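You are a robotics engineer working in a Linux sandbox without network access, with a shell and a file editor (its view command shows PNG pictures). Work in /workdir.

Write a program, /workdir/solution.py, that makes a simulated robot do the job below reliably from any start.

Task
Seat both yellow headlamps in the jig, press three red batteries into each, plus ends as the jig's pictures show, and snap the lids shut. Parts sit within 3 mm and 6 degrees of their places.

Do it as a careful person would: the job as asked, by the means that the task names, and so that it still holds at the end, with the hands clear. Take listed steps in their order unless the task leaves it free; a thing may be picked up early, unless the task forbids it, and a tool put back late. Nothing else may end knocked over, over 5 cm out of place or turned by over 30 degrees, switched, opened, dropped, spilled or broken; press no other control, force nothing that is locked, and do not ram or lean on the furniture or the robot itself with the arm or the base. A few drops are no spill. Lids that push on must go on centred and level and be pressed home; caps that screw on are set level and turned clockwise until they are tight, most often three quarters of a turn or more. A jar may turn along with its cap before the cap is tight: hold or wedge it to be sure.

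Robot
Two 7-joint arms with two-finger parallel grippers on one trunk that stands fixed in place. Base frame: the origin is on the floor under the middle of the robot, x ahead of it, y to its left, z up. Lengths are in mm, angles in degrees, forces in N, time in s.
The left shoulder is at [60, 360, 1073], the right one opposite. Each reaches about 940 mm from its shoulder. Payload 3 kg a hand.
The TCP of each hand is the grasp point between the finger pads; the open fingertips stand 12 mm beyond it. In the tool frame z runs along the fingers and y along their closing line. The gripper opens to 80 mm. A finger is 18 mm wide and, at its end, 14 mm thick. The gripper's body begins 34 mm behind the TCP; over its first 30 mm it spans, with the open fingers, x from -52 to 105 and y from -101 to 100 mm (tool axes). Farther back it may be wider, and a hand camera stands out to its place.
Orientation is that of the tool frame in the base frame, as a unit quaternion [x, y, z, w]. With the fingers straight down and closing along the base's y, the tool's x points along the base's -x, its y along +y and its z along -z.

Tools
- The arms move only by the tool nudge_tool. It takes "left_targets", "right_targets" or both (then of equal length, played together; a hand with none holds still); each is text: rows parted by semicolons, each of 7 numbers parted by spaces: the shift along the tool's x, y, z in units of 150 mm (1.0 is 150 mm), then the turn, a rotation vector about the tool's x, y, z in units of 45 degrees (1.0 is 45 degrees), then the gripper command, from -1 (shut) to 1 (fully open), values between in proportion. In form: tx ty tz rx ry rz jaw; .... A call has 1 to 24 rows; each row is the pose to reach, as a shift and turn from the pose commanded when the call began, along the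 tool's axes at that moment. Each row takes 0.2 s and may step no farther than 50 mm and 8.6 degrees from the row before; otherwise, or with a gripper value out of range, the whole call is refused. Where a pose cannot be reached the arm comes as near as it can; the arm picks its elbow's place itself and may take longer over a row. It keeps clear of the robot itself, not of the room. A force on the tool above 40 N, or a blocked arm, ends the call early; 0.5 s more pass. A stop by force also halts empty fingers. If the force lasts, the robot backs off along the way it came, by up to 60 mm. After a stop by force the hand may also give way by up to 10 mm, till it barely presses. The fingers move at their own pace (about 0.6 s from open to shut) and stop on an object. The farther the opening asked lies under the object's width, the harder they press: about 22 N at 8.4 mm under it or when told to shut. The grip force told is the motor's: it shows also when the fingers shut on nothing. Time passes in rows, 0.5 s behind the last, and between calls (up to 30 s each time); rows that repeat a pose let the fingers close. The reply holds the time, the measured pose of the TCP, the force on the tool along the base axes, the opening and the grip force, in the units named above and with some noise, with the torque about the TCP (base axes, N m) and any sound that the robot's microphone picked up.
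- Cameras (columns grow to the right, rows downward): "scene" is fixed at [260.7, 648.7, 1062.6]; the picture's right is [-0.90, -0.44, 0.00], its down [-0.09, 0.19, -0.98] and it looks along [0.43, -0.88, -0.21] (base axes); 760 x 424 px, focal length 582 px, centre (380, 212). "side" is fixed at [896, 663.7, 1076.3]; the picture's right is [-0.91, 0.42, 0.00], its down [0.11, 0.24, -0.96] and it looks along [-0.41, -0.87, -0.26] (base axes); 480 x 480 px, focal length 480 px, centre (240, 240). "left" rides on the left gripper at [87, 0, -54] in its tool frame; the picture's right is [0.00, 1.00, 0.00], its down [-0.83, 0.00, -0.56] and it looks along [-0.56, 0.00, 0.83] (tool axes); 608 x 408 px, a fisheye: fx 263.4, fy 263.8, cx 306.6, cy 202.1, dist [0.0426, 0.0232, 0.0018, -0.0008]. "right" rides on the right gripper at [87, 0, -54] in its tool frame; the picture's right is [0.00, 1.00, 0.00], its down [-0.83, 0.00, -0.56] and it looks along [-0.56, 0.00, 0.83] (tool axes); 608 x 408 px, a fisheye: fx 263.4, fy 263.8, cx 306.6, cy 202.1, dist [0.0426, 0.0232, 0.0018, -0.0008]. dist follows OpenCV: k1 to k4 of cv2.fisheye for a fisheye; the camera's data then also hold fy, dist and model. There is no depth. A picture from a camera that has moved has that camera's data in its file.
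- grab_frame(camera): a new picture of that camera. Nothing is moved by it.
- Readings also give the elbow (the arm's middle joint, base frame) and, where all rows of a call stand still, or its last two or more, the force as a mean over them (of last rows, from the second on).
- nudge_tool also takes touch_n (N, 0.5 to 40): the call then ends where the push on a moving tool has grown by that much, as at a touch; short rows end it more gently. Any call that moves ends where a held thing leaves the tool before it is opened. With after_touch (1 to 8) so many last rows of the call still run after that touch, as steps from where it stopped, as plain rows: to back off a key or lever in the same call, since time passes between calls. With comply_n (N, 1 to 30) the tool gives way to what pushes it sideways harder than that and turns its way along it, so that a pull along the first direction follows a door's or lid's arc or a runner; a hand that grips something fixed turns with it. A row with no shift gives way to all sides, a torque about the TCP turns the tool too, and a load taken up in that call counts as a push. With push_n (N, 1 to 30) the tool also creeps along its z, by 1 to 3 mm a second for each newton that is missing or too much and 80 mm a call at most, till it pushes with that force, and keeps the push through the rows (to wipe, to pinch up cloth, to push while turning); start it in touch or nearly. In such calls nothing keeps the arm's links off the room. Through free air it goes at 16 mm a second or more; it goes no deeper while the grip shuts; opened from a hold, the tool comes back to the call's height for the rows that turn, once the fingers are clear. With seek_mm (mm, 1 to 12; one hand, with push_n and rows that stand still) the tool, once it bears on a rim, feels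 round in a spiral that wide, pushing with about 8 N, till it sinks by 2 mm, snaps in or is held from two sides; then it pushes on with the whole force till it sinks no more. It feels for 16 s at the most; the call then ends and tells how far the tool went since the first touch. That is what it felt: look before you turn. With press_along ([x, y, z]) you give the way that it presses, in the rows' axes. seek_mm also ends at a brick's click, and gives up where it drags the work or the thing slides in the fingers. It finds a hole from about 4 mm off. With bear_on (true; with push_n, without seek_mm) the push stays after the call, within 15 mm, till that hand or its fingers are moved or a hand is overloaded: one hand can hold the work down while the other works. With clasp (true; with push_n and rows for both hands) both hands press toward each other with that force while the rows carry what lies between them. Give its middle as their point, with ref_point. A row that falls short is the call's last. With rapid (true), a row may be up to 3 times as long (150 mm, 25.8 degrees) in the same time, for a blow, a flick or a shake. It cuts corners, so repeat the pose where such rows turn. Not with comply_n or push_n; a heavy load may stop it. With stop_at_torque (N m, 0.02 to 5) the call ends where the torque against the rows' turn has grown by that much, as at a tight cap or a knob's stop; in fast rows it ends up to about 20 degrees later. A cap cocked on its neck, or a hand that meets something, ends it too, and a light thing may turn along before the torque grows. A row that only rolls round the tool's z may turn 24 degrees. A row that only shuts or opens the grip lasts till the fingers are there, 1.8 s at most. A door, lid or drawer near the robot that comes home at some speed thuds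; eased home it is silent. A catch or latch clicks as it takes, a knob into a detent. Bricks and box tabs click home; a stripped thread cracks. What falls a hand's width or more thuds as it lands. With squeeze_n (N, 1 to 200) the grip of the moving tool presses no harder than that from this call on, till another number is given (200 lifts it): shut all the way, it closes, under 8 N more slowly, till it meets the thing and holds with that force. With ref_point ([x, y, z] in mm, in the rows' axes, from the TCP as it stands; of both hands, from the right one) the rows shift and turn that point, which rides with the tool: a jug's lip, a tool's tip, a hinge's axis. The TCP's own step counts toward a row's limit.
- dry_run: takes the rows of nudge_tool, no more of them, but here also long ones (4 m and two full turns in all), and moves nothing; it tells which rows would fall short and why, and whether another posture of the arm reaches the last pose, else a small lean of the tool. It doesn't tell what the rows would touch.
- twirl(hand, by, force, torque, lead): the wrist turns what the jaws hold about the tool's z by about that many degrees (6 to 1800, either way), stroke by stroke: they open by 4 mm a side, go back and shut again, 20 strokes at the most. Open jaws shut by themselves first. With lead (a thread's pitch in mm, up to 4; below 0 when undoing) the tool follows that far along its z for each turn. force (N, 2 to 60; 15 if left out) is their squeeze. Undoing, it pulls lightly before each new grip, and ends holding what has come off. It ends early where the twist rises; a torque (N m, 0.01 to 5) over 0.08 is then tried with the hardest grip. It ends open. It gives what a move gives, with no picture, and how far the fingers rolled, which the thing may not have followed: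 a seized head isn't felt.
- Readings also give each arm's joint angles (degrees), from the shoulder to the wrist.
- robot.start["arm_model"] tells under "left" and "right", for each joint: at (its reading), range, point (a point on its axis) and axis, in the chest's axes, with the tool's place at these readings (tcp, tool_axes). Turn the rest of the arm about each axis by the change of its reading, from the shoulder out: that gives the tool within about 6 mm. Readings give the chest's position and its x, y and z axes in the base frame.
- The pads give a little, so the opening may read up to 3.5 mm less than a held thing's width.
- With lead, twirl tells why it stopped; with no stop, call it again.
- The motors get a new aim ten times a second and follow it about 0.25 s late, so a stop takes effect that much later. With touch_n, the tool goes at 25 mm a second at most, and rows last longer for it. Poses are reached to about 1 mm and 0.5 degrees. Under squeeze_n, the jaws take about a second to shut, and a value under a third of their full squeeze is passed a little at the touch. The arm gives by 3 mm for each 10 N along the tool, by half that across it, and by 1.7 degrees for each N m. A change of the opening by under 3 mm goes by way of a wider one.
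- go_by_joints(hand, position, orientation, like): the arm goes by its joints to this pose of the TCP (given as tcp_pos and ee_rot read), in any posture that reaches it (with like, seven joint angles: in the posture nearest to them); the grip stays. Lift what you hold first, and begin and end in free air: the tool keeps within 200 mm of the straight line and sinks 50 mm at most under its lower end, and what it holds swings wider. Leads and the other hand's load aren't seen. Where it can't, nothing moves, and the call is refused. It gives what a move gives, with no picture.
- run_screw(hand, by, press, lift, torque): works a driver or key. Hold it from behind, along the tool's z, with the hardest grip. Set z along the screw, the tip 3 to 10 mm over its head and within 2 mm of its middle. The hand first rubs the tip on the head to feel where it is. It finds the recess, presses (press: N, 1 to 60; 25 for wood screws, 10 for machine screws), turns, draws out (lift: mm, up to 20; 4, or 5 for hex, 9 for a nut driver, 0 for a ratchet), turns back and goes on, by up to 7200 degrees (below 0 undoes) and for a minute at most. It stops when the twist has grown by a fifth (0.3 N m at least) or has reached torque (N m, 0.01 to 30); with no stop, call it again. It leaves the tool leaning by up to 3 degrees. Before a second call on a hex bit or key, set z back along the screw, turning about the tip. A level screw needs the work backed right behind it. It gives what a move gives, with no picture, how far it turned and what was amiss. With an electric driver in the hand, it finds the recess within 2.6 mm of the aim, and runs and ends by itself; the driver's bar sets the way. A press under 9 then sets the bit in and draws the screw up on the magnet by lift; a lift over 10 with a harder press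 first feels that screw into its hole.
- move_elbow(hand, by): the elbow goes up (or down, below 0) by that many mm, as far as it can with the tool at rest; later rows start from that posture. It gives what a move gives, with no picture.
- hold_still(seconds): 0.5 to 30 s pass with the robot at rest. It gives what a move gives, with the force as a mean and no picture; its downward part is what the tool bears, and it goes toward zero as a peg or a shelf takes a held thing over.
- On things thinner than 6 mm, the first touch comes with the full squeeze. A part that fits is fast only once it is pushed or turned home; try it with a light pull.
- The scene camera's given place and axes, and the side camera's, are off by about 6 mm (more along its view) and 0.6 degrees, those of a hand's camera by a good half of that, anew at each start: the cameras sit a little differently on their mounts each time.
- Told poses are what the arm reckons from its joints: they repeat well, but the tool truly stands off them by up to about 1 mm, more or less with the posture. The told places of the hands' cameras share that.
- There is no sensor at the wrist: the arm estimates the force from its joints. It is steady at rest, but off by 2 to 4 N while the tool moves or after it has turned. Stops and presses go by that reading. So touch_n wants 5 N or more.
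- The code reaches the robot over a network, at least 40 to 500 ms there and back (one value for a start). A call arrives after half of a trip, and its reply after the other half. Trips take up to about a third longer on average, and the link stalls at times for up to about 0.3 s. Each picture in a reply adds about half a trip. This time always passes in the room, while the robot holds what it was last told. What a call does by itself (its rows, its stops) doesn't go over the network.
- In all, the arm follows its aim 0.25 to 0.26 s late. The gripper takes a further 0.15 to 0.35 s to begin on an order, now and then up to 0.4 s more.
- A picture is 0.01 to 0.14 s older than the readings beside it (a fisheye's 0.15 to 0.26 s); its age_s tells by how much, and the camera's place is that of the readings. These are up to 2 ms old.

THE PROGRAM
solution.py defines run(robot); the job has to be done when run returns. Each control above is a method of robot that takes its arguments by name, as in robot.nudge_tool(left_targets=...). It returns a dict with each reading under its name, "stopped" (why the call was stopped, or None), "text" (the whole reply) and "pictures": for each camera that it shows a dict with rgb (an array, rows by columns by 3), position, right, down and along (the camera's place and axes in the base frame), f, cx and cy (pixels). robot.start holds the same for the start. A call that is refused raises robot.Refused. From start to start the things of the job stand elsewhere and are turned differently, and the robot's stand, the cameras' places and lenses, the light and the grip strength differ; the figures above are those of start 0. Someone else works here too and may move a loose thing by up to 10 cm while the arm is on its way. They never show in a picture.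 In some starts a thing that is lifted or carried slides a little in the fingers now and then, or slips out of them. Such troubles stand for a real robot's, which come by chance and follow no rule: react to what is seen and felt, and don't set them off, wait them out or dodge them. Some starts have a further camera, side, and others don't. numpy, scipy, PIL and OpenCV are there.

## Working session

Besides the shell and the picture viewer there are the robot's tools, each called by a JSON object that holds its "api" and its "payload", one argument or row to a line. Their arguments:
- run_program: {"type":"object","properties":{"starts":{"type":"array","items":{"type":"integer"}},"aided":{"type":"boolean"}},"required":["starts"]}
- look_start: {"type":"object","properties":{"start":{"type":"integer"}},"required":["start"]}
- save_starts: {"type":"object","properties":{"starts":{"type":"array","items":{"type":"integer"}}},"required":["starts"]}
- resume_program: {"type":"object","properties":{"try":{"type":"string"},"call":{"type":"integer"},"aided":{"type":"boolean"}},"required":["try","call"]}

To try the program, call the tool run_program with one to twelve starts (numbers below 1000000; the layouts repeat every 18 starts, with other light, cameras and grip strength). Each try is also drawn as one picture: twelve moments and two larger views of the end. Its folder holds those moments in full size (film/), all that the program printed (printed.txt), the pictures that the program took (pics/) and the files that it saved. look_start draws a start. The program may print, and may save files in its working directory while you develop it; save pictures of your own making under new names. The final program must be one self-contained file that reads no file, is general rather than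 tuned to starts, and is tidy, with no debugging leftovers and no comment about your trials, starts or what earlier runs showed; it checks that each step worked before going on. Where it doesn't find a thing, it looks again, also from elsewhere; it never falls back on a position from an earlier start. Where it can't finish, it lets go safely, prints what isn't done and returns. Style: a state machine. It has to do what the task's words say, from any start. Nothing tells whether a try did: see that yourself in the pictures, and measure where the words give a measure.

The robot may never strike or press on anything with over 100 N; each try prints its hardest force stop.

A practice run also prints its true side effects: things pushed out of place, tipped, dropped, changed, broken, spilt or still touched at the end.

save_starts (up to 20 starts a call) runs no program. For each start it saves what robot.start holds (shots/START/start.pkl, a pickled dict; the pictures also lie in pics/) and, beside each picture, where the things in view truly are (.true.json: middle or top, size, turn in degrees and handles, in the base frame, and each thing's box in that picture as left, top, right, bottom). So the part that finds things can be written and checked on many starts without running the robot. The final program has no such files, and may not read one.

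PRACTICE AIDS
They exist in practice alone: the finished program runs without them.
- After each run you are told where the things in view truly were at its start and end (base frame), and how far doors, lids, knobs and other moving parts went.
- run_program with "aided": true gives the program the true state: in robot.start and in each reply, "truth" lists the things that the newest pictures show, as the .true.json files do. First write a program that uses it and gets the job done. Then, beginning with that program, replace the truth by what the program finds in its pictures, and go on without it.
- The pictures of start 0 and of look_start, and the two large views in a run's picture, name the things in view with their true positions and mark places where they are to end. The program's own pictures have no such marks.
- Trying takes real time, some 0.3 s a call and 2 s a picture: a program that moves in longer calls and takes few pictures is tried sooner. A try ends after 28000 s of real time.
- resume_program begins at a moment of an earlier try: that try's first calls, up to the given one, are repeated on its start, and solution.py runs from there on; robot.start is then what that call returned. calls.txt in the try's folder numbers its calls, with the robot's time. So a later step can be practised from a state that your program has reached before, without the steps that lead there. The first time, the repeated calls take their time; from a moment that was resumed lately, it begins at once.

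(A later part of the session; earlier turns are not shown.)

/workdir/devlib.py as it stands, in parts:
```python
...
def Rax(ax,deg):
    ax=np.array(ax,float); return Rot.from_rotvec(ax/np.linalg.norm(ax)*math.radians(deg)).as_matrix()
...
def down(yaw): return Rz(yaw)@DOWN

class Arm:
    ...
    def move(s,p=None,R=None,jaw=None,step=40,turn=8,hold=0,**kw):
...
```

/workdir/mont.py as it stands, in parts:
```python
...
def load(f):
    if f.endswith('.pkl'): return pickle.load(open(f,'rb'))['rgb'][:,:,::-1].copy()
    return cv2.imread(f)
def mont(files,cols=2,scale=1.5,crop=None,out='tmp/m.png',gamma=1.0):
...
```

View /workdir/tmp/m.png

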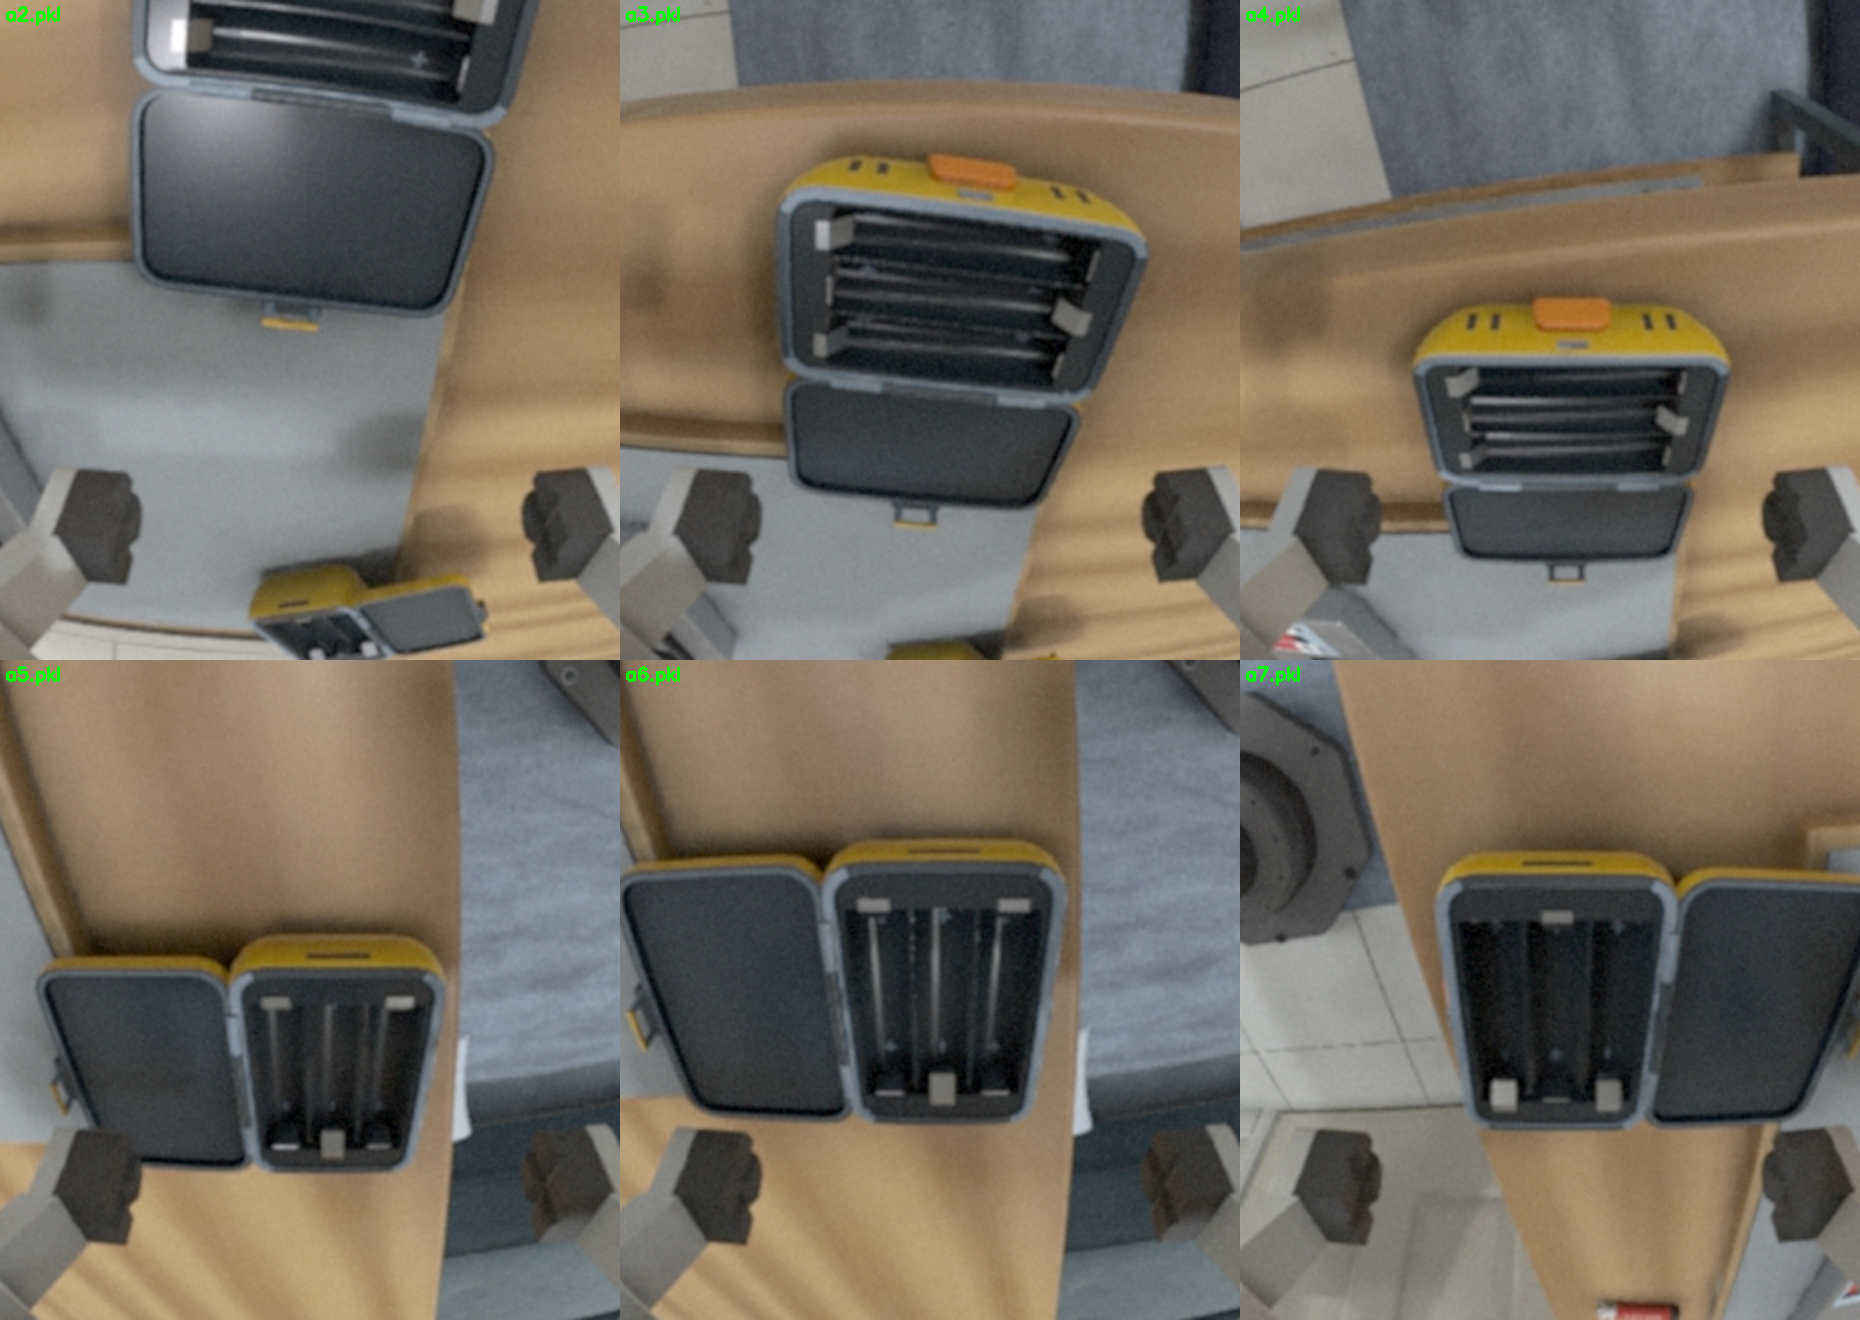

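View /workdir/tmp/m2.png

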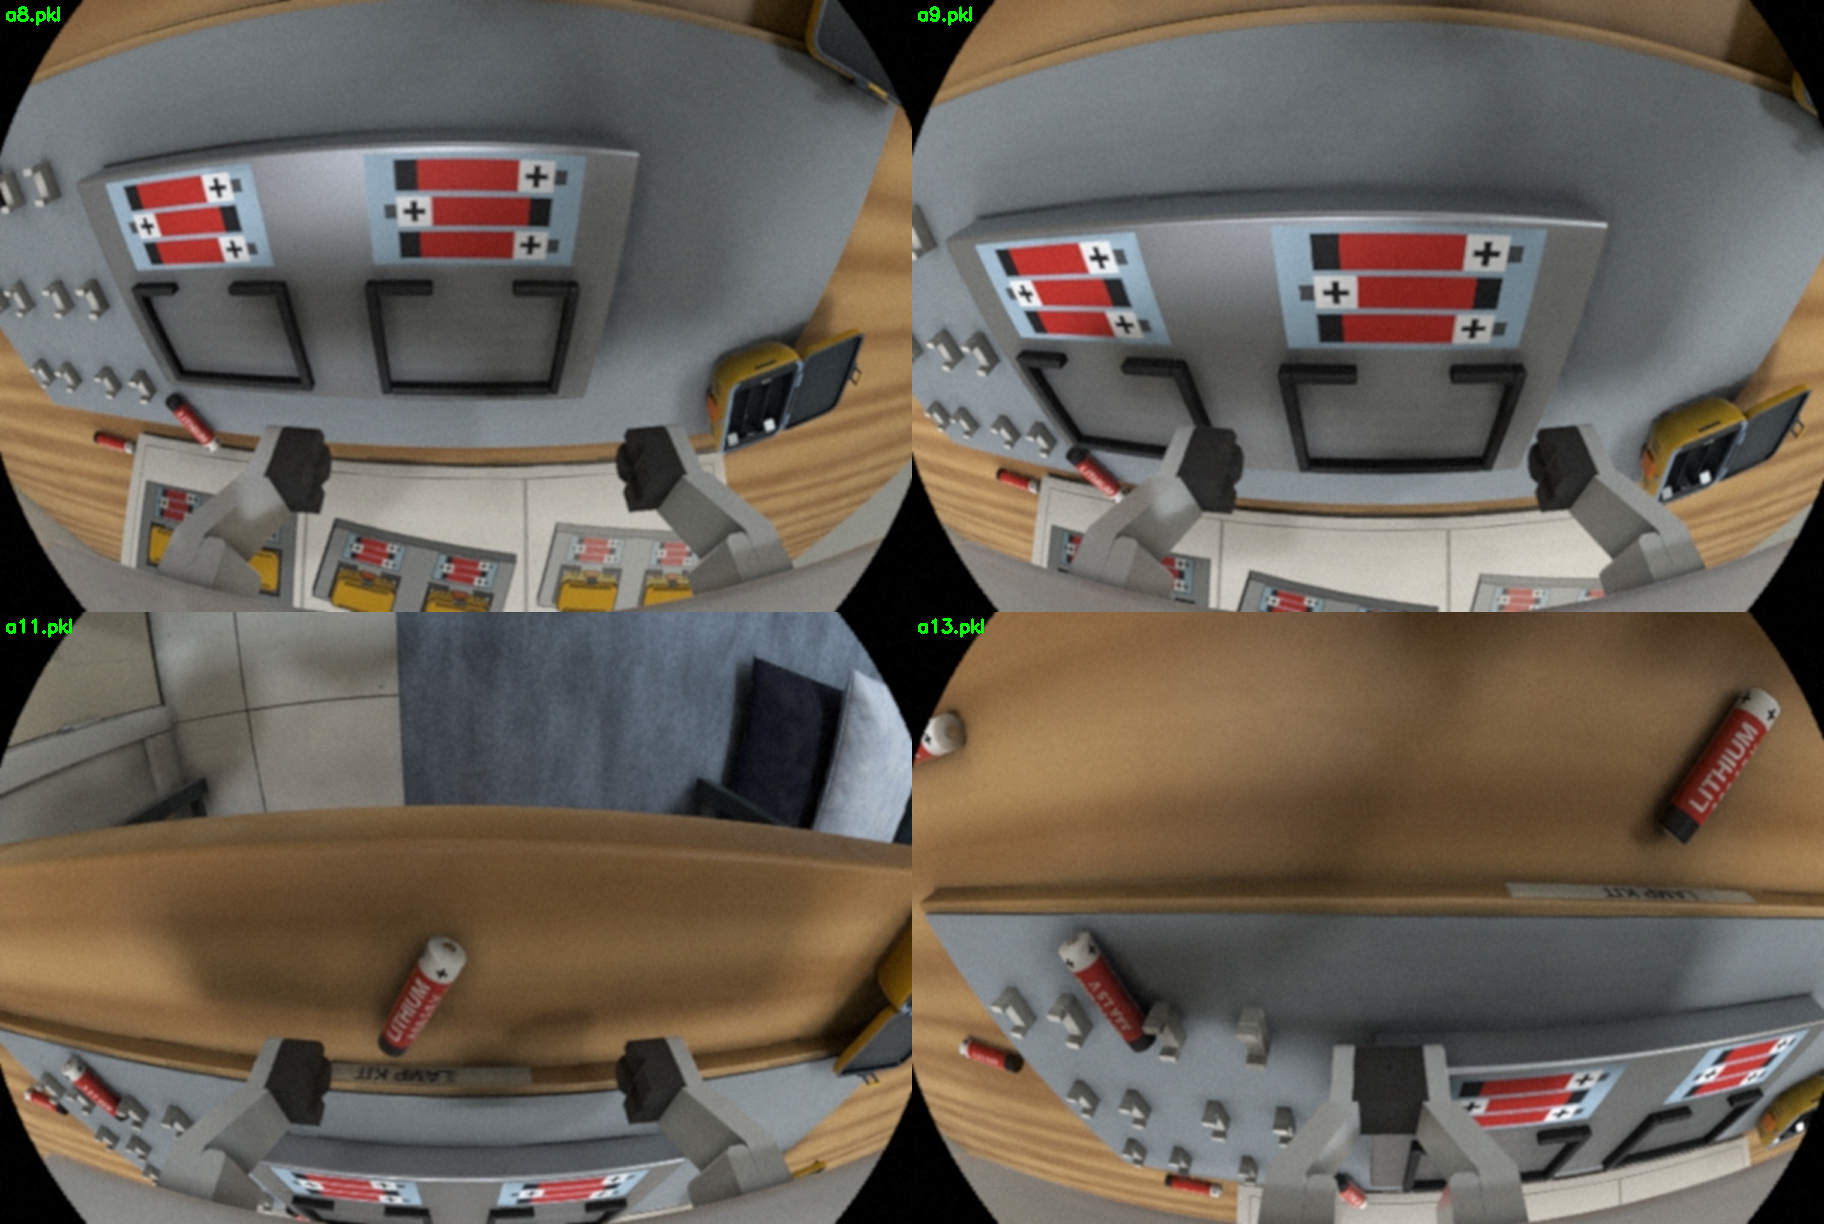

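```bash
cd /workdir; python3 -c "
import pickle,numpy as np
from scipy.spatial.transform import Rotation as Rot
np.set_printoptions(precision=3,suppress=True,linewidth=150)
for i in range(1,14):
    d=pickle.load(open(f'runs/002_start0/a{i}.pkl','rb'))
    Rc=np.array([d['right'],d['down'],d['along']]).T
    print(i,d['R'].T@(d['position']-d['tcp']),Rot.from_matrix(d['R'].T@Rc).as_rotvec(degrees=True),d['age_s'])
for i in range(0,18,2):
    s=pickle.load(open(f'shots/{i}/start.pkl','rb'))
    for h in('left','right'):
        d=s['pictures'][h]; R=Rot.from_quat(s[h+'_ee_rot']).as_matrix(); Rc=np.array([d['right'],d['down'],d['along']]).T
        print(i,h,R.T@(d['position']-s[h+'_tcp_pos']),Rot.from_matrix(R.T@Rc).as_rotvec(degrees=True))
"; sed -n '/t=33.4/,$p' runs/002_start0/printed.txt | cut -c1-150
```

```text
1 [ 86.602   0.927 -53.7  ] [-26.782 -26.757  87.037] 0.173
2 [ 86.801   0.626 -53.7  ] [-26.785 -26.79   87.022] 0.18
3 [ 86.602   0.927 -53.3  ] [-26.789 -26.759  87.05 ] 0.175
4 [ 86.916   0.645 -53.6  ] [-26.736 -26.762  87.102] 0.166
5 [ 85.863   0.003 -53.516] [-26.901 -26.821  87.086] 0.185
6 [ 85.707   0.329 -53.417] [-26.902 -26.808  87.102] 0.167
7 [ 87.463  -0.007 -53.537] [-26.665 -26.858  87.102] 0.177
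8 [ 86.7     0.893 -53.502] [-26.788 -26.756  87.056] 0.175
9 [ 86.498   1.066 -53.602] [-26.775 -26.782  87.138] 0.19
10 [ 86.598   0.966 -53.602] [-26.786 -26.856  87.135] 0.172
11 [ 86.698   0.966 -53.602] [-26.793 -26.787  87.163] 0.183
12 [ 86.798   0.874 -53.5  ] [-26.777 -26.844  87.11 ] 0.174
13 [ 86.691   0.773 -53.673] [-26.715 -26.744  87.066] 0.182
0 left [ 86.601   0.627 -53.7  ] [-26.793 -26.779  87.041]
0 right [ 86.5  -0.9 -52.4] [-26.793 -26.778  87.091]
2 left [ 85.8  -0.3 -53.5] [-26.799 -26.693  87.027]
2 right [ 87.3   1.  -52.4] [-26.779 -26.692  87.119]
4 left [ 85.9   0.8 -53.7] [-26.915 -26.838  87.139]
4 right [ 87.1  -1.2 -53. ] [-26.874 -26.84   87.088]
6 left [ 87.3   0.1 -53.3] [-26.752 -26.837  87.17 ]
6 right [ 85.4  -0.5 -52.7] [-26.732 -26.761  87.189]
8 left [ 86.295  -0.927 -53.473] [-26.759 -26.774  87.036]
8 right [ 87.4   1.1 -52.6] [-26.8   -26.809  86.98 ]
10 left [ 85.6   0.4 -53.4] [-26.779 -26.868  87.022]
10 right [ 87.6  -0.7 -52.7] [-26.796 -26.827  87.086]
12 left [ 85.6   0.1 -53.5] [-26.764 -26.739  87.114]
12 right [ 87.7    -0.175 -52.6  ] [-26.724 -26.737  87.093]
14 left [ 87.3  -0.4 -53.6] [-26.874 -26.89   86.976]
14 right [ 85.7   0.6 -52.9] [-26.901 -26.814  86.999]
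16 left [ 85.806   1.072 -53.828] [-26.782 -26.745  87.009]
16 right [ 87.8  -0.8 -52.3] [-26.708 -26.723  86.963]
t=33.4 left p=[585.9 -76.2 772.5] err=[-14.1  15.8 -17.5] f=[ 0.3 -0.5 -0.2] tq=[0.29 0.05 0.02] w=80.0 g=0.3 stop=None ["left joints allow a turn abo
t=35.6 left p=[ 657.1 -175.9  779.2] err=[-62.9  84.1 -20.8] f=[0.  0.  1.3] tq=[ 0.02  0.01 -0.01] w=80.0 g=0.0 stop=None ['left hand out of reach, a
t=38.5 left p=[ 657.3 -175.8  779.5] err=[-62.7  84.2 -20.5] f=[0.8 0.  0.4] tq=[ 0.08 -0.02  0.1 ] w=0.0 g=17.5 stop=None ["left joints allow a turn 
```

View /workdir/runs/002_start0/film.png

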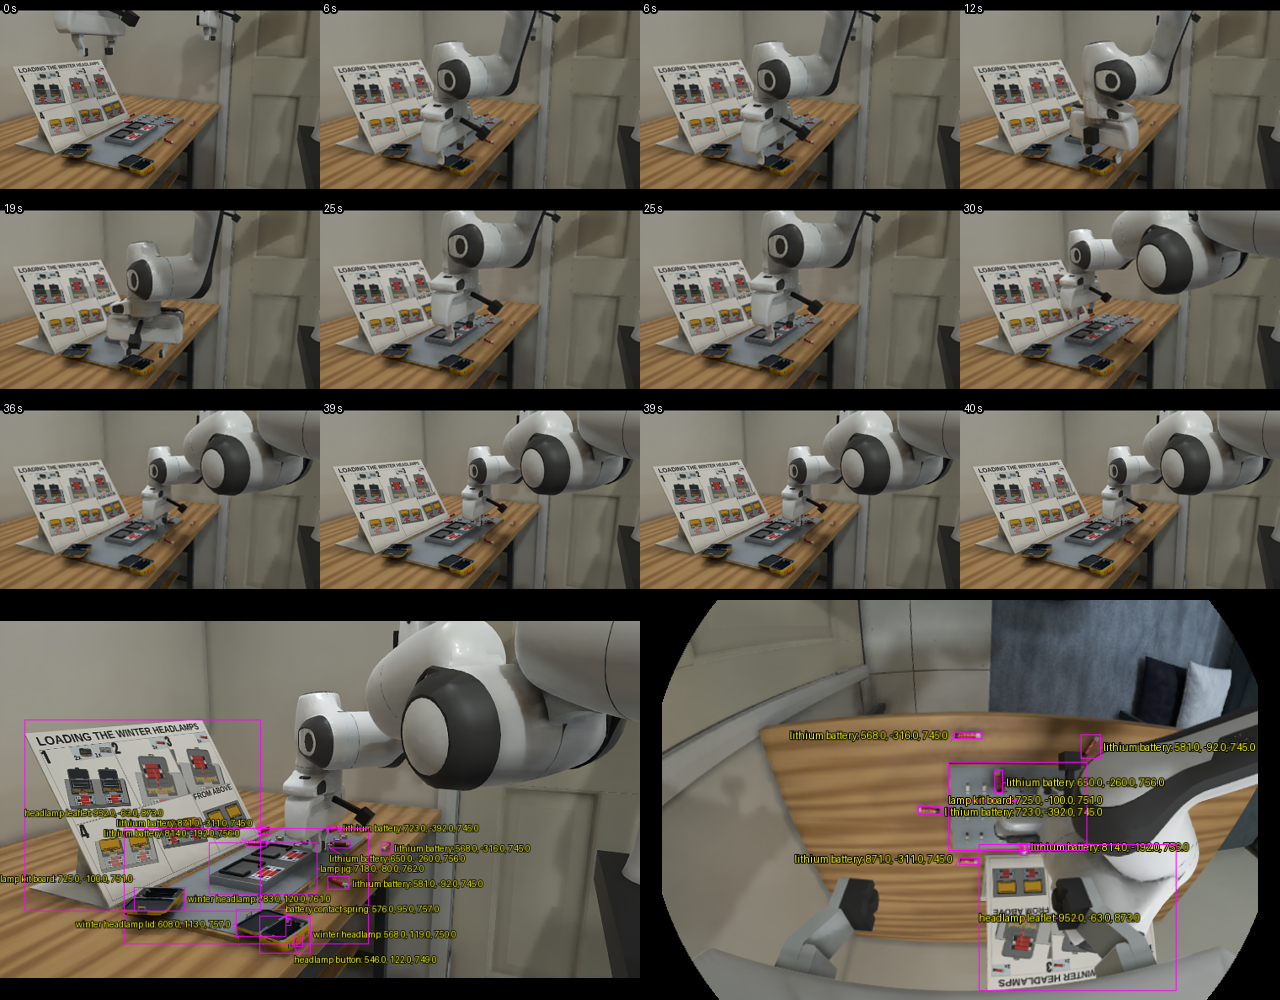

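```bash
cd /workdir; cat >> devlib.py <<'EOF'

def yaw_of(R): return math.degrees(math.atan2(-R[1,0],-R[0,0]))
def pose_cam(target,dist,yaw,pitch):
    """tool pose whose camera looks at target; pitch = lean of the tool about its y"""
    R=down(yaw)@Rax([0,1,0],pitch)
    along=R@np.array([-.562,0,.827]); cam=np.array(target,float)-dist*along
    return cam-R@np.array([86.7,0,-53.2]),R
def goto(a,p,R,via=None,**kw):
    y0,y1=yaw_of(a.cR),yaw_of(R)
    if via is not None:
        a.move((a.cp+np.array(p))/2,down(via))
    return a.move(p,R,hold=2,**kw)
EOF
cat > solution.py <<'EOF'
import sys,os
sys.path.insert(0,'/workdir')
from devlib import *
def run(robot):
    L=Arm(robot,'left'); R=Arm(robot,'right')
    k=0
    def snap(a,tag):
        nonlocal k; k+=1; a.snap(f'{tag}{k:02d}')
    # right arm: jig
    R.move([680,-130,900],down(0))
    for p,yaw,pitch in [((700,-80,880),0,0),((740,-80,850),0,0),((720,-130,810),0,0),((720,-40,810),0,0),((700,-100,830),45,0),((700,-90,830),90,0),((720,-130,810),90,0),((690,-130,830),135,0),((660,-100,830),180,0),((690,-100,850),90,0),((690,-100,850),0,0),((700,-100,830),-45,0),((700,-100,830),-75,0),((700,-100,850),0,25),((700,-100,850),0,-20)]:
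        R.move(p,down(yaw)@Rax([0,1,0],pitch),hold=2); snap(R,'rj')
    R.move([700,-100,850],down(0),jaw=0,hold=5); snap(R,'rf')
    R.move(jaw=20,hold=5); snap(R,'rf')
    R.move(jaw=40,hold=5); snap(R,'rf')
    R.move(jaw=80,hold=5)
    # battery close-ups
    for p,yaw in [((581,-92,800),0),((600,-92,775),0),((581,-92,765),65),((600,-92,775),-25)]:
        R.move(p,down(yaw),hold=2); snap(R,'rb')
    R.move([700,-260,830],down(0),hold=2); snap(R,'rs')
    R.move([790,-260,830],down(0),hold=2); snap(R,'rs')
    R.move([730,-260,810],down(90),hold=2); snap(R,'rs')
    R.move([600,-330,1000],down(0),hold=2)
    # left arm: lamp
    L.move([600,119,900],down(0))
    for p,yaw,pitch in [((640,119,800),-8,0),((600,119,790),-8,0),((560,119,790),-8,0),((540,119,780),-8,0),((530,119,780),-8,15),((580,119,800),-8,25),((568,119,790),40,0),((568,170,790),82,0),((568,119,790),82,0),((568,90,775),82,0),((568,119,790),0,0),((568,119,790),-53,0),((568,60,790),-98,0),((568,119,790),-98,0),((568,150,775),-98,0),((568,119,790),-143,0),((568,119,790),-188,0),((620,119,790),-188,0),((520,119,790),-188,0)]:
        L.move(p,down(yaw)@Rax([0,1,0],pitch),hold=2); snap(L,'ll')
    L.move([600,100,850],down(-90))
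    for p,yaw,pitch in [((690,-30,830),-90,0),((690,-30,830),-45,0),((690,-30,830),0,0),((720,-30,810),0,0),((690,-30,830),45,0),((690,-30,830),80,0),((690,-30,850),0,20)]:
        L.move(p,down(yaw)@Rax([0,1,0],pitch),hold=2); snap(L,'lj')
    L.move([600,150,1000],down(0),hold=2)
EOF
```

```text
(no output)
```

{"api": "run_program", "payload": {
  "starts": [0],
  "aided": true
}}

```text
start 0: the program ran to its end; ended at 147 s after 108 calls; force stops 0; side effects: none; picture: runs/003_start0/film.png
truly, at the start (base frame, mm): winter headlamp middle [568.0, 119.0, 750.0], turned 82.0 degrees; lithium battery middle [723.0, -392.0, 745.0], turned -98.0 degrees; lithium battery middle [568.0, -316.0, 745.0], turned 91.0 degrees; lithium battery middle [814.0, -192.0, 756.0], turned 16.0 degrees; winter headlamp middle [783.0, 120.0, 761.0], turned -159.0 degrees; lithium battery middle [581.0, -92.0, 745.0], turned 155.0 degrees; lithium battery middle [871.0, -311.0, 745.0], turned 83.0 degrees; lithium battery middle [650.0, -260.0, 756.0], turned -170.0 degrees; winter headlamp lid middle [608.0, 113.0, 757.0], turned to 180.0 degrees (shut 0.0, open 180.0); winter headlamp lid middle [768.0, 158.0, 768.0], turned to 180.0 degrees (shut 0.0, open 180.0); battery contact spring middle [576.0, 95.0, 757.0], slid to -0.0 (shut 0.0, open 3.0); headlamp button middle [546.0, 122.0, 749.0], slid to -0.0 (shut 0.0, open 2.0); lamp jig middle [718.0, -80.0, 762.0], turned -90.0 degrees; lamp kit board middle [725.0, -100.0, 751.0], turned -90.0 degrees
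truly, at the end (base frame, mm): winter headlamp middle [568.0, 119.0, 750.0], turned 82.0 degrees; lithium battery middle [723.0, -392.0, 745.0], turned -98.0 degrees; lithium battery middle [568.0, -316.0, 745.0], turned 91.0 degrees; lithium battery middle [814.0, -192.0, 756.0], turned 16.0 degrees; winter headlamp middle [783.0, 120.0, 761.0], turned -159.0 degrees; lithium battery middle [581.0, -92.0, 745.0], turned 155.0 degrees; lithium battery middle [871.0, -311.0, 745.0], turned 83.0 degrees; lithium battery middle [650.0, -260.0, 756.0], turned -170.0 degrees; battery contact spring middle [571.0, 142.0, 757.0], slid to -0.0 (shut 0.0, open 3.0); winter headlamp lid middle [608.0, 113.0, 757.0], turned to 180.0 degrees (shut 0.0, open 180.0); battery contact spring middle [576.0, 95.0, 757.0], slid to -0.0 (shut 0.0, open 3.0); battery contact spring middle [553.0, 98.0, 757.0], slid to -0.0 (shut 0.0, open 3.0); headlamp button middle [546.0, 122.0, 749.0], slid to -0.0 (shut 0.0, open 2.0); winter headlamp lid middle [768.0, 158.0, 768.0], turned to 180.0 degrees (shut 0.0, open 180.0); headlamp button middle [791.0, 100.0, 760.0], slid to -0.0 (shut 0.0, open 2.0); lamp jig middle [718.0, -80.0, 762.0], turned -90.0 degrees
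truly, parts that move: winter headlamp lid turns from 0 (shut) to 180 (open) degrees: 180 at the start, 180 to 180 on the way, 180 at the end; winter headlamp lid turns from 0 (shut) to 180 (open) degrees: 180 at the start, 180 to 180 on the way, 180 at the end; battery contact spring slides from 0 (shut) to 3 (open) mm: -0 at the start, -0 to -0 on the way, -0 at the end; headlamp button slides from 0 (shut) to 2 (open) mm: -0 at the start, -0 to -0 on the way, -0 at the end; winter headlamp lid turns from 0 (shut) to 180 (open) degrees: 180 at the start, 180 to 180 on the way, 180 at the end
a turn about the tool's z of: [170.0, -230.0]"]
t=115.0 left p=[568.  118.6 789.9] err=[ 0.  -0.4 -0.1] f=[-1.8 -2.4 -1.4] tq=[ 0.55 -0.17  0.01] w=80.0 g=0.1 stop=None ["left joints allow a turn about the tool's z of: [130.0, -270.0]"]
t=117.7 left p=[568.2 118.8 789.7] err=[ 0.2 -0.2 -0.3] f=[-1.6 -1.8  0.5] tq=[ 0.46 -0.09 -0.16] w=80.0 g=0.0 stop=None ["left joints allow a turn about the tool's z of: [90.0, -320.0]"]
t=119.6 left p=[620.  118.3 789.7] err=[ 0.  -0.7 -0.3] f=[-1.6 -2.4  0.1] tq=[ 0.6  -0.16  0.04] w=80.0 g=0.1 stop=None ["left joints allow a turn about the tool's z of: [80.0, -320.0]"]
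t=122.0 left p=[520.  118.9 790.2] err=[ 0.  -0.1  0.2] f=[-1.3 -1.9  0.6] tq=[ 0.7  -0.18  0.02] w=80.0 g=0.1 stop=None ["left joints allow a turn about the tool's z of: [90.0, -320.0]"]
t=125.7 left p=[600.6  99.4 850.1] err=[ 0.6 -0.6  0.1] f=[-1.9 -1.2 -0.1] tq=[ 0.37 -0.23  0.13] w=80.0 g=0.1 stop=None ["left joints allow a turn about the tool's z of: [180.0, -220.0]"]
t=127.6 left p=[689.7 -29.8 829.9] err=[-0.3  0.2 -0.1] f=[-1.2 -2.4 -0.8] tq=[ 0.5  -0.21 -0.07] w=80.0 g=0.1 stop=None ["left joints allow a turn about the tool's z of: [170.0, -190.0]"]
t=130.3 left p=[690.2 -30.5 830.4] err=[ 0.2 -0.5  0.4] f=[-0.6 -1.4 -0.7] tq=[ 0.44 -0.13  0.08] w=80.0 g=0.1 stop=None ["left joints allow a turn about the tool's z of: [220.0, -150.0]"]
t=133.0 left p=[690.6 -30.2 830. ] err=[ 0.6 -0.2  0. ] f=[-0.5  0.1 -1. ] tq=[ 0.1  -0.02  0.22] w=80.0 g=0.1 stop=None ["left joints allow a turn about the tool's z of: [260.0, -100.0]"]
t=134.7 left p=[720.2 -30.3 809.7] err=[ 0.2 -0.3 -0.3] f=[ 0.4 -0.4  0.2] tq=[ 0.22 -0.04  0.25] w=80.0 g=0.1 stop=None ["left joints allow a turn about the tool's z of: [260.0, -90.0]"]
t=137.4 left p=[690.1 -30.1 829.7] err=[ 0.1 -0.1 -0.3] f=[ 2.2 -0.5  0.3] tq=[-0.02 -0.06  0.12] w=80.0 g=0.1 stop=None ["left joints allow a turn about the tool's z of: [310.0, -60.0]"]
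t=139.9 left p=[690.1 -30.4 830.2] err=[ 0.1 -0.4  0.2] f=[ 2.3 -0.1 -0.4] tq=[-0.02 -0.01  0.15] w=80.0 g=0.1 stop=None ["left joints allow a turn about the tool's z of: [340.0, -20.0]"]
t=143.7 left p=[690.5 -30.6 849.8] err=[ 0.5 -0.6 -0.2] f=[-0.3 -0.5 -0.5] tq=[ 0.06 -0.05 -0.05] w=80.0 g=0.1 stop=None ["left joints allow a turn about the tool's z of: [240.0, -90.0]"]
t=146.8 left p=[ 599.9  149.4 1000.1] err=[-0.1 -0.6  0.1] f=[-0.1 -1.9 -1.2] tq=[ 0.36 -0.07  0.07] w=80.0 g=0.0 stop=None ["left joints allow a turn about the tool's z of: [260.0, -90.0]"]
```

```bash
cd /workdir; ls runs/003_start0; grep -v "stop=None \[\"" runs/003_start0/printed.txt | cut -c1-300
cat > geo.py <<'EOF'
import numpy as np,cv2,pickle,glob
from scipy.spatial.transform import Rotation as Rot
np.set_printoptions(precision=3,suppress=True,linewidth=170)
def ld(f): return pickle.load(open(f,'rb'))
def told(d): return np.array([d['right'],d['down'],d['along']]).T, np.array(d['position'],float)
def proj(d,P,pose=None):
    Rc,c=pose or told(d)
    q=(np.asarray(P,float)-c)@Rc
    r=np.hypot(q[...,0],q[...,1])+1e-9; th=np.arctan2(r,q[...,2]); k=d['dist']; t2=th*th
    s=th*(1+t2*(k[0]+t2*(k[1]+t2*(k[2]+t2*k[3]))))/r
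    return np.stack([d['f']*q[...,0]*s+d['cx'],d['fy']*q[...,1]*s+d['cy']],-1)
def rays(d,uv,pose=None):
    Rc,c=pose or told(d); uv=np.asarray(uv,float)
    x=(uv[...,0]-d['cx'])/d['f']; y=(uv[...,1]-d['cy'])/d['fy']; r=np.hypot(x,y)+1e-9; th=r.copy(); k=d['dist']
    for _ in range(8):
        t2=th*th; th=r/(1+t2*(k[0]+t2*(k[1]+t2*(k[2]+t2*k[3]))))
    return np.stack([np.sin(th)*x/r,np.sin(th)*y/r,np.cos(th)],-1)@Rc.T
def rect(d,o,ex,ey,xr,yr,res,pose=None):
    xs=np.arange(xr[0],xr[1],res); ys=np.arange(yr[0],yr[1],res)
    P=np.array(o,float)+xs[None,:,None]*np.array(ex,float)+ys[:,None,None]*np.array(ey,float)
    uv=proj(d,P,pose).astype(np.float32)
    return cv2.remap(d['rgb'],uv[...,0],uv[...,1],cv2.INTER_CUBIC)
def grid(im,xr,yr,res,step=10):
    im=im.copy()
    for x in range(int(np.ceil(xr[0]/step))*step,int(xr[1]),step):
        u=int(round((x-xr[0])/res)); cv2.line(im,(u,0),(u,8),(0,255,0),1); cv2.putText(im,str(x),(u-8,20),0,.35,(0,255,0),1)
        for y in range(int(np.ceil(yr[0]/step))*step,int(yr[1]),step):
            v=int(round((y-yr[0])/res)); cv2.circle(im,(u,v),1,(0,255,0),-1)
    for y in range(int(np.ceil(yr[0]/step))*step,int(yr[1]),step):
        v=int(round((y-yr[0])/res)); cv2.line(im,(0,v),(8,v),(0,255,0),1); cv2.putText(im,str(y),(10,v+4),0,.35,(0,255,0),1)
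    return im
EOF
python3 -c "
from geo import *
from mont import mont
ims=[]
for f in ['rj02','rj06']:
    d=ld(f'runs/003_start0/{f}.pkl')
    ims.append(grid(rect(d,(718,-80,766),(0,1,0),(1,0,0),(-110,110),(-60,60),.16)[:,:,::-1],(-110,110),(-60,60),.16))
mont(ims,1,1)
"
```

```text
calls.txt
film
film.png
lj45.pkl
lj46.pkl
lj47.pkl
lj48.pkl
lj49.pkl
lj50.pkl
lj51.pkl
ll26.pkl
ll27.pkl
ll28.pkl
ll29.pkl
ll30.pkl
ll31.pkl
ll32.pkl
ll33.pkl
ll34.pkl
ll35.pkl
ll36.pkl
ll37.pkl
ll38.pkl
ll39.pkl
ll40.pkl
ll41.pkl
ll42.pkl
ll43.pkl
ll44.pkl
pics
printed.txt
rb19.pkl
rb20.pkl
rb21.pkl
rb22.pkl
rf16.pkl
rf17.pkl
rf18.pkl
rj01.pkl
rj02.pkl
rj03.pkl
rj04.pkl
rj05.pkl
rj06.pkl
rj07.pkl
rj08.pkl
rj09.pkl
rj10.pkl
rj11.pkl
rj12.pkl
rj13.pkl
rj14.pkl
rj15.pkl
rs23.pkl
rs24.pkl
rs25.pkl
solution.py
```

View /workdir/tmp/m.png

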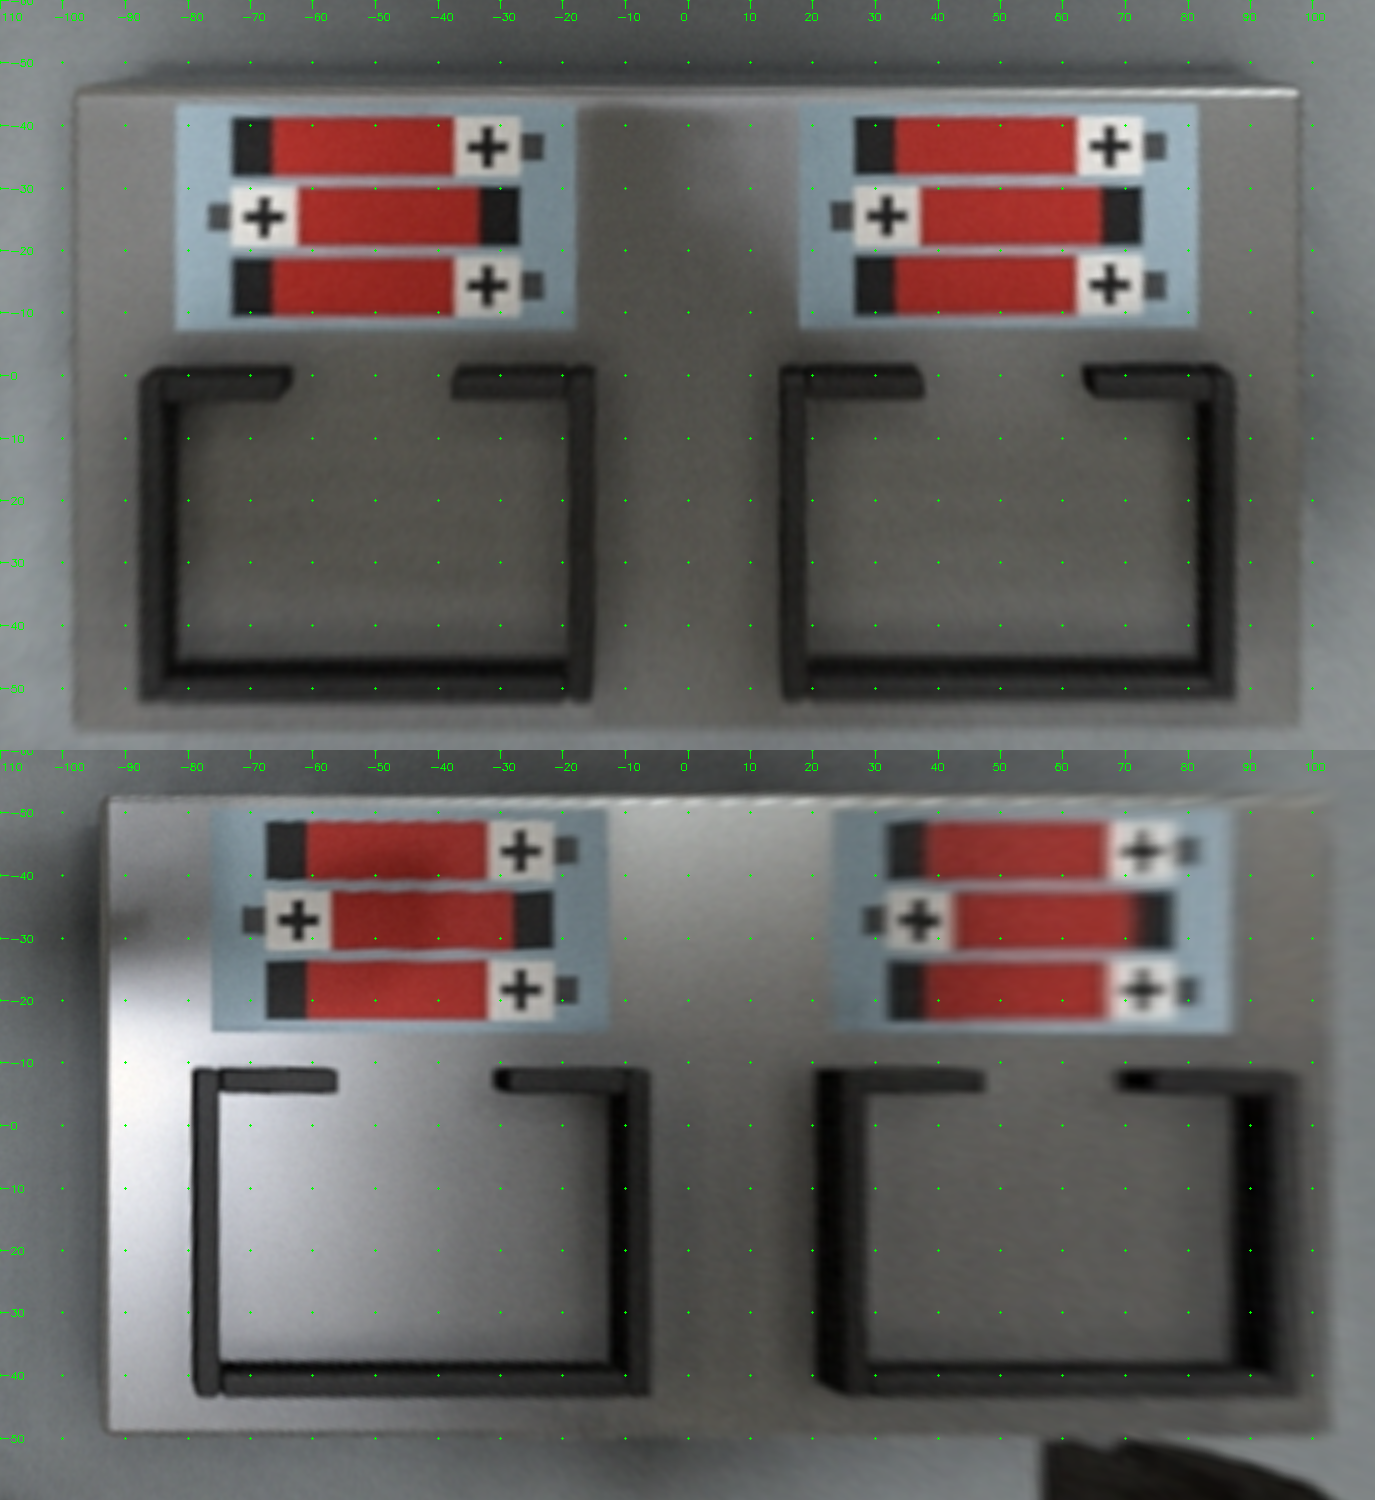

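```bash
cd /workdir; cat > cal0.py <<'EOF'
from geo import *
from scipy.optimize import least_squares
from scipy.ndimage import map_coordinates,gaussian_filter
MP=np.array([86.7,0,-53.1]); MR=np.array([[0,1,0],[-.8271,0,-.562],[-.562,0,.8271]]).T
u,_,vt=np.linalg.svd(MR); MR=u@vt
def tool_of(d,use='cam'):
    Rc,c=told(d); u,_,vt=np.linalg.svd(Rc); Rc=u@vt; R=Rc@MR.T
    return (R,c-R@MP) if use=='cam' else (R,d['tcp'])
def campose(d,m,use='cam'):
    R,p=tool_of(d,use); return R@Rot.from_rotvec(m[3:],degrees=True).as_matrix()@MR, p+R@(MP+m[:3])
def pattern(g):
    # g: x0, pitch, half height, half length, black len, white len, label y
    x0,pitch,hh,hl,bl,wl,ly=g; P=[];N=[];C=[]
    def seg(a,b,n,c,k):
        for t in (np.arange(k)+.5)/k: P.append([*(np.array(a)*(1-t)+np.array(b)*t),0]); N.append([*n,0]); C.append(c)
    for s in(-1,1):
        for r in(-1,0,1):
            d=1 if r else -1; x=x0+r*pitch; y=s*ly; a=y-d*(hl-bl); b=y+d*(hl-wl)
            for e in(-1,1): seg((x+e*hh,a+d*2),(x+e*hh,b-d*2),(e,0),0,6)
            seg((x-3,a),(x+3,a),(0,-d),0,4); seg((x-3,b),(x+3,b),(0,d),0,4)
            seg((x-3,y-d*hl),(x+3,y-d*hl),(0,d),1,4)
    return np.array(P),np.array(N),np.array(C)
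def measure(d,pose,P,N,C,rng):
    im=d['rgb'].astype(np.float32); ch=[im[...,0]-im[...,1],im[...,1]]
    uv=proj(d,P,pose); T=np.cross(N,[0,0,1.]); t=proj(d,P+T*.1,pose)-uv; n=np.stack([t[:,1],-t[:,0]],1); n/=np.linalg.norm(n,axis=1)[:,None]
    n*=np.sign(((proj(d,P+N*.1,pose)-uv)*n).sum(1))[:,None]
    s=np.arange(-rng,rng+.01,.25); Q=uv[:,None]+s[None,:,None]*n[:,None]
    g=np.zeros(Q.shape[:2])
    for c in(0,1):
        I=gaussian_filter(ch[c],.8); k=C==c
        f=lambda q:map_coordinates(I,[q[...,1],q[...,0]],order=1)
        g[k]=f(Q[k]-.75*n[k][:,None])-f(Q[k]+.75*n[k][:,None])
    j=g.argmax(1); ok=(j>0)&(j<len(s)-1)&(g.max(1)>8); j=np.clip(j,1,len(s)-2); i=np.arange(len(j))
    w=np.maximum(g-.7*g.max(1,keepdims=True),0)*(abs(s[None]-s[j][:,None])<2.1); off=(w*s).sum(1)/(w.sum(1)+1e-9)
    return uv+off[:,None]*n,n,ok&(uv[:,1]>3)&(uv[:,1]<270)&(np.hypot(uv[:,0]-306,uv[:,1]-202)<290)
def jigpts(P,j): return P@Rot.from_euler('z',j[3],degrees=True).as_matrix().T+j[:3]
def coarse(d,m,j,g):
    pose=campose(d,m); im=rect(d,j[:3],(0,1,0),(1,0,0),(-110,110),(-70,10),.5,pose).astype(np.float32); red=im[...,0]-im[...,1]
    t=np.zeros((80,360),np.float32); X,Y=np.meshgrid(np.arange(-50,-10,.5),np.arange(-90,90,.5),indexing='ij')
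    for s in(-1,1):
        for r in(-1,0,1):
            dd=1 if r else -1; t+=(abs(X-g[0]-r*g[1])<g[2])&(dd*(Y-s*g[6])>-(g[3]-g[4]))&(dd*(Y-s*g[6])<g[3]-g[5])
    c=cv2.matchTemplate(red,t,cv2.TM_CCOEFF_NORMED); v,u=np.unravel_index(c.argmax(),c.shape)
    return np.array([v*.5-20,u*.5-20,0]),c.max()
if __name__=='__main__':
  for pre in('rj','lj'):
   for use in('cam','tcp'):
    ds=[ld(f) for f in sorted(glob.glob(f'runs/003_start0/{pre}*.pkl'))]
    g=np.array([-32,11.2,4.7,23,6.5,10.5,50]); m=np.zeros(6); j=np.array([718,-80,766,0.])
    sh=[coarse(d,m,j,g) for d in ds]; ds=[d for d,s in zip(ds,sh) if s[1]>.6]; sh=[s for s in sh if s[1]>.6]
    for it in range(5):
        P,N,C=pattern(g)
        M=[measure(d,campose(d,m,use),jigpts(P,j)+(s[0] if it==0 else 0),N,C,3) for d,s in zip(ds,sh)]
        def res(x,split=False):
            gg=np.r_[g[0],x[10:16]]; W=jigpts(pattern(gg)[0],x[6:10])
            r=[(((proj(d,W,campose(d,x[:6],use))-q)*n).sum(1))[ok] for d,(q,n,ok) in zip(ds,M)]
            return r if split else np.concatenate(r)
        x=least_squares(res,np.r_[m,j,g[1:]],loss='soft_l1',f_scale=.5).x; m,j,g=x[:6],x[6:10],np.r_[g[0],x[10:]]
    print(pre,use,'m',m,'j',j,'g',g); print('  rms',np.array([np.sqrt(np.mean(r**2)) for r in res(x,True)]))
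    W=jigpts(pattern(g)[0],j)
    for d,(q,n,ok) in zip(ds,M):
        if use=='tcp': break
        Rc,c=campose(d,m,use)
        f=lambda e:(((proj(d,W,(Rot.from_rotvec(e[3:],degrees=True).as_matrix()@Rc,c+e[:3]))-q)*n).sum(1))[ok]
        e=least_squares(lambda e:f(np.r_[e,0,0,0]),np.zeros(3),loss='soft_l1',f_scale=.5).x
        print('    ',d['tcp'],e,np.sqrt(np.mean(f(np.r_[e,0,0,0])**2)).round(2),ok.sum(),d['R'].T@(d['tcp']-tool_of(d)[1])*0+(d['tcp']-tool_of(d)[1]))
    np.save(f'tmp/m_{pre}_{use}.npy',m)
EOF
python3 cal0.py
```

```text
rj cam m [ 7.095 -1.005 -0.977 -0.107 -0.122  0.041] j [717.908 -80.845 766.423   0.007] g [-32.     11.35    4.498  23.137   6.519  10.56   50.065]
  rms [0.276 0.108 0.266 0.234 0.248 0.255 0.193 0.178 0.276 0.436 0.266 0.283 0.258 0.233 0.274]
     [699.5 -80.5 879.7] [ 0.006  0.102 -0.038] 0.26 144 [0.096 1.289 0.193]
     [740.2 -79.8 849.7] [-0.001  0.008  0.073] 0.1 144 [-0.219  1.198  0.169]
     [ 720.6 -130.1  810.5] [ 0.076 -0.104 -0.129] 0.18 144 [0.088 0.867 0.381]
     [719.9 -39.7 809.9] [-0.111 -0.031  0.015] 0.18 144 [-0.2    0.822  0.1  ]
     [ 700.2 -100.1  830.2] [ 0.036 -0.16   0.089] 0.18 120 [-0.141  0.838  0.563]
     [700.4 -89.3 830. ] [-0.049  0.159 -0.096] 0.2 80 [-0.063  1.207  0.312]
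     [ 720.2 -130.2  810.2] [-0.184  0.413 -0.381] 0.14 68 [-0.059  1.119  0.331]
     [ 690.3 -129.5  829.9] [-0.278  0.206 -0.328] 0.13 72 [0.017 0.985 0.176]
     [660.3 -99.4 830. ] [0.122 0.163 0.025] 0.15 144 [0.351 0.988 0.179]
     [690.  -99.8 850.5] [-0.357 -0.076 -0.004] 0.16 102 [-0.341  0.995  0.517]
     [690.2 -99.3 850.5] [ 0.085 -0.06   0.039] 0.24 144 [0.026 1.062 0.479]
     [700.2 -99.7 830.4] [ 0.179 -0.056  0.02 ] 0.15 144 [0.292 0.943 0.168]
     [700.3 -99.6 830.3] [0.087 0.017 0.024] 0.23 131 [0.131 1.098 0.246]
     [ 700.3 -100.   849.9] [-0.089 -0.015 -0.065] 0.21 144 [-0.168  1.047  0.211]
     [700.2 -99.6 850.1] [-0.221  0.085  0.107] 0.21 144 [0.158 1.204 0.279]
rj tcp m [ 6.637 -0.929 -1.572  0.023 -0.022 -0.054] j [717.955 -79.855 767.426   0.12 ] g [-32.     11.318   4.483  23.077   6.502  10.533  49.935]
  rms [0.262 0.231 0.308 0.187 0.219 0.286 0.184 0.213 0.197 0.28  0.251 0.167 0.256 0.21  0.252]
lj cam m [ 0.597 -3.735  5.221  0.321 -0.418 -0.137] j [717.745 -79.49  767.489   0.076] g [-32.     11.302   4.485  23.012   6.384  10.524  49.872]
  rms [0.417 0.289 0.315 0.254 0.338 0.305 0.322]
     [689.7 -29.8 829.9] [-0.118 -0.012 -0.452] 0.14 72 [-0.16  -0.876 -0.839]
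     [690.2 -30.5 830.4] [ 0.252 -0.079 -0.081] 0.14 72 [-0.006 -0.773 -0.357]
     [690.6 -30.2 830. ] [ 0.13   0.092 -0.006] 0.26 144 [-0.123 -0.844 -0.375]
     [720.2 -30.3 809.7] [-0.007 -0.085  0.047] 0.21 144 [-0.228 -1.108 -0.582]
     [690.1 -30.1 829.7] [-0.153  0.128  0.   ] 0.21 144 [-0.307 -0.609 -0.921]
     [690.1 -30.4 830.2] [ 0.026 -0.109  0.062] 0.27 109 [-0.074 -0.932 -0.651]
     [690.5 -30.6 849.8] [ 0.029 -0.197 -0.051] 0.27 144 [-0.081 -1.22  -0.185]
lj tcp m [ 0.159 -3.98   3.933  0.09   0.     0.002] j [717.428 -80.689 767.12   -0.155] g [-32.     11.33    4.495  23.075   6.406  10.56   50.012]
  rms [0.179 0.189 0.285 0.253 0.188 0.271 0.279]
```

```bash
cd /workdir; python3 -c "
from cal0 import *
from mont import mont
m=np.load('tmp/m_lj_tcp.npy')
a=np.radians(-8); ex=np.array([np.cos(a),np.sin(a),0]); ey=np.array([-np.sin(a),np.cos(a),0])
ims=[]
for f in ['ll26','ll27','ll33','ll38','ll34','ll42']:
    d=ld(f'runs/003_start0/{f}.pkl')
    im=rect(d,(568,119,761),ey,ex,(-40,40),(-30,70),.13,campose(d,m,'tcp'))[:,:,::-1]
    im=(255*(im/255.)**.65).astype(np.uint8)
    ims.append(grid(im,(-40,40),(-30,70),.13))
mont(ims,3,1)
mont([f'runs/003_start0/ll{i}.pkl' for i in (29,30,35,40,42,44)],3,2.6,(190,100,420,330),'tmp/m2.png',.65)
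"
```

```text
(no output)
```

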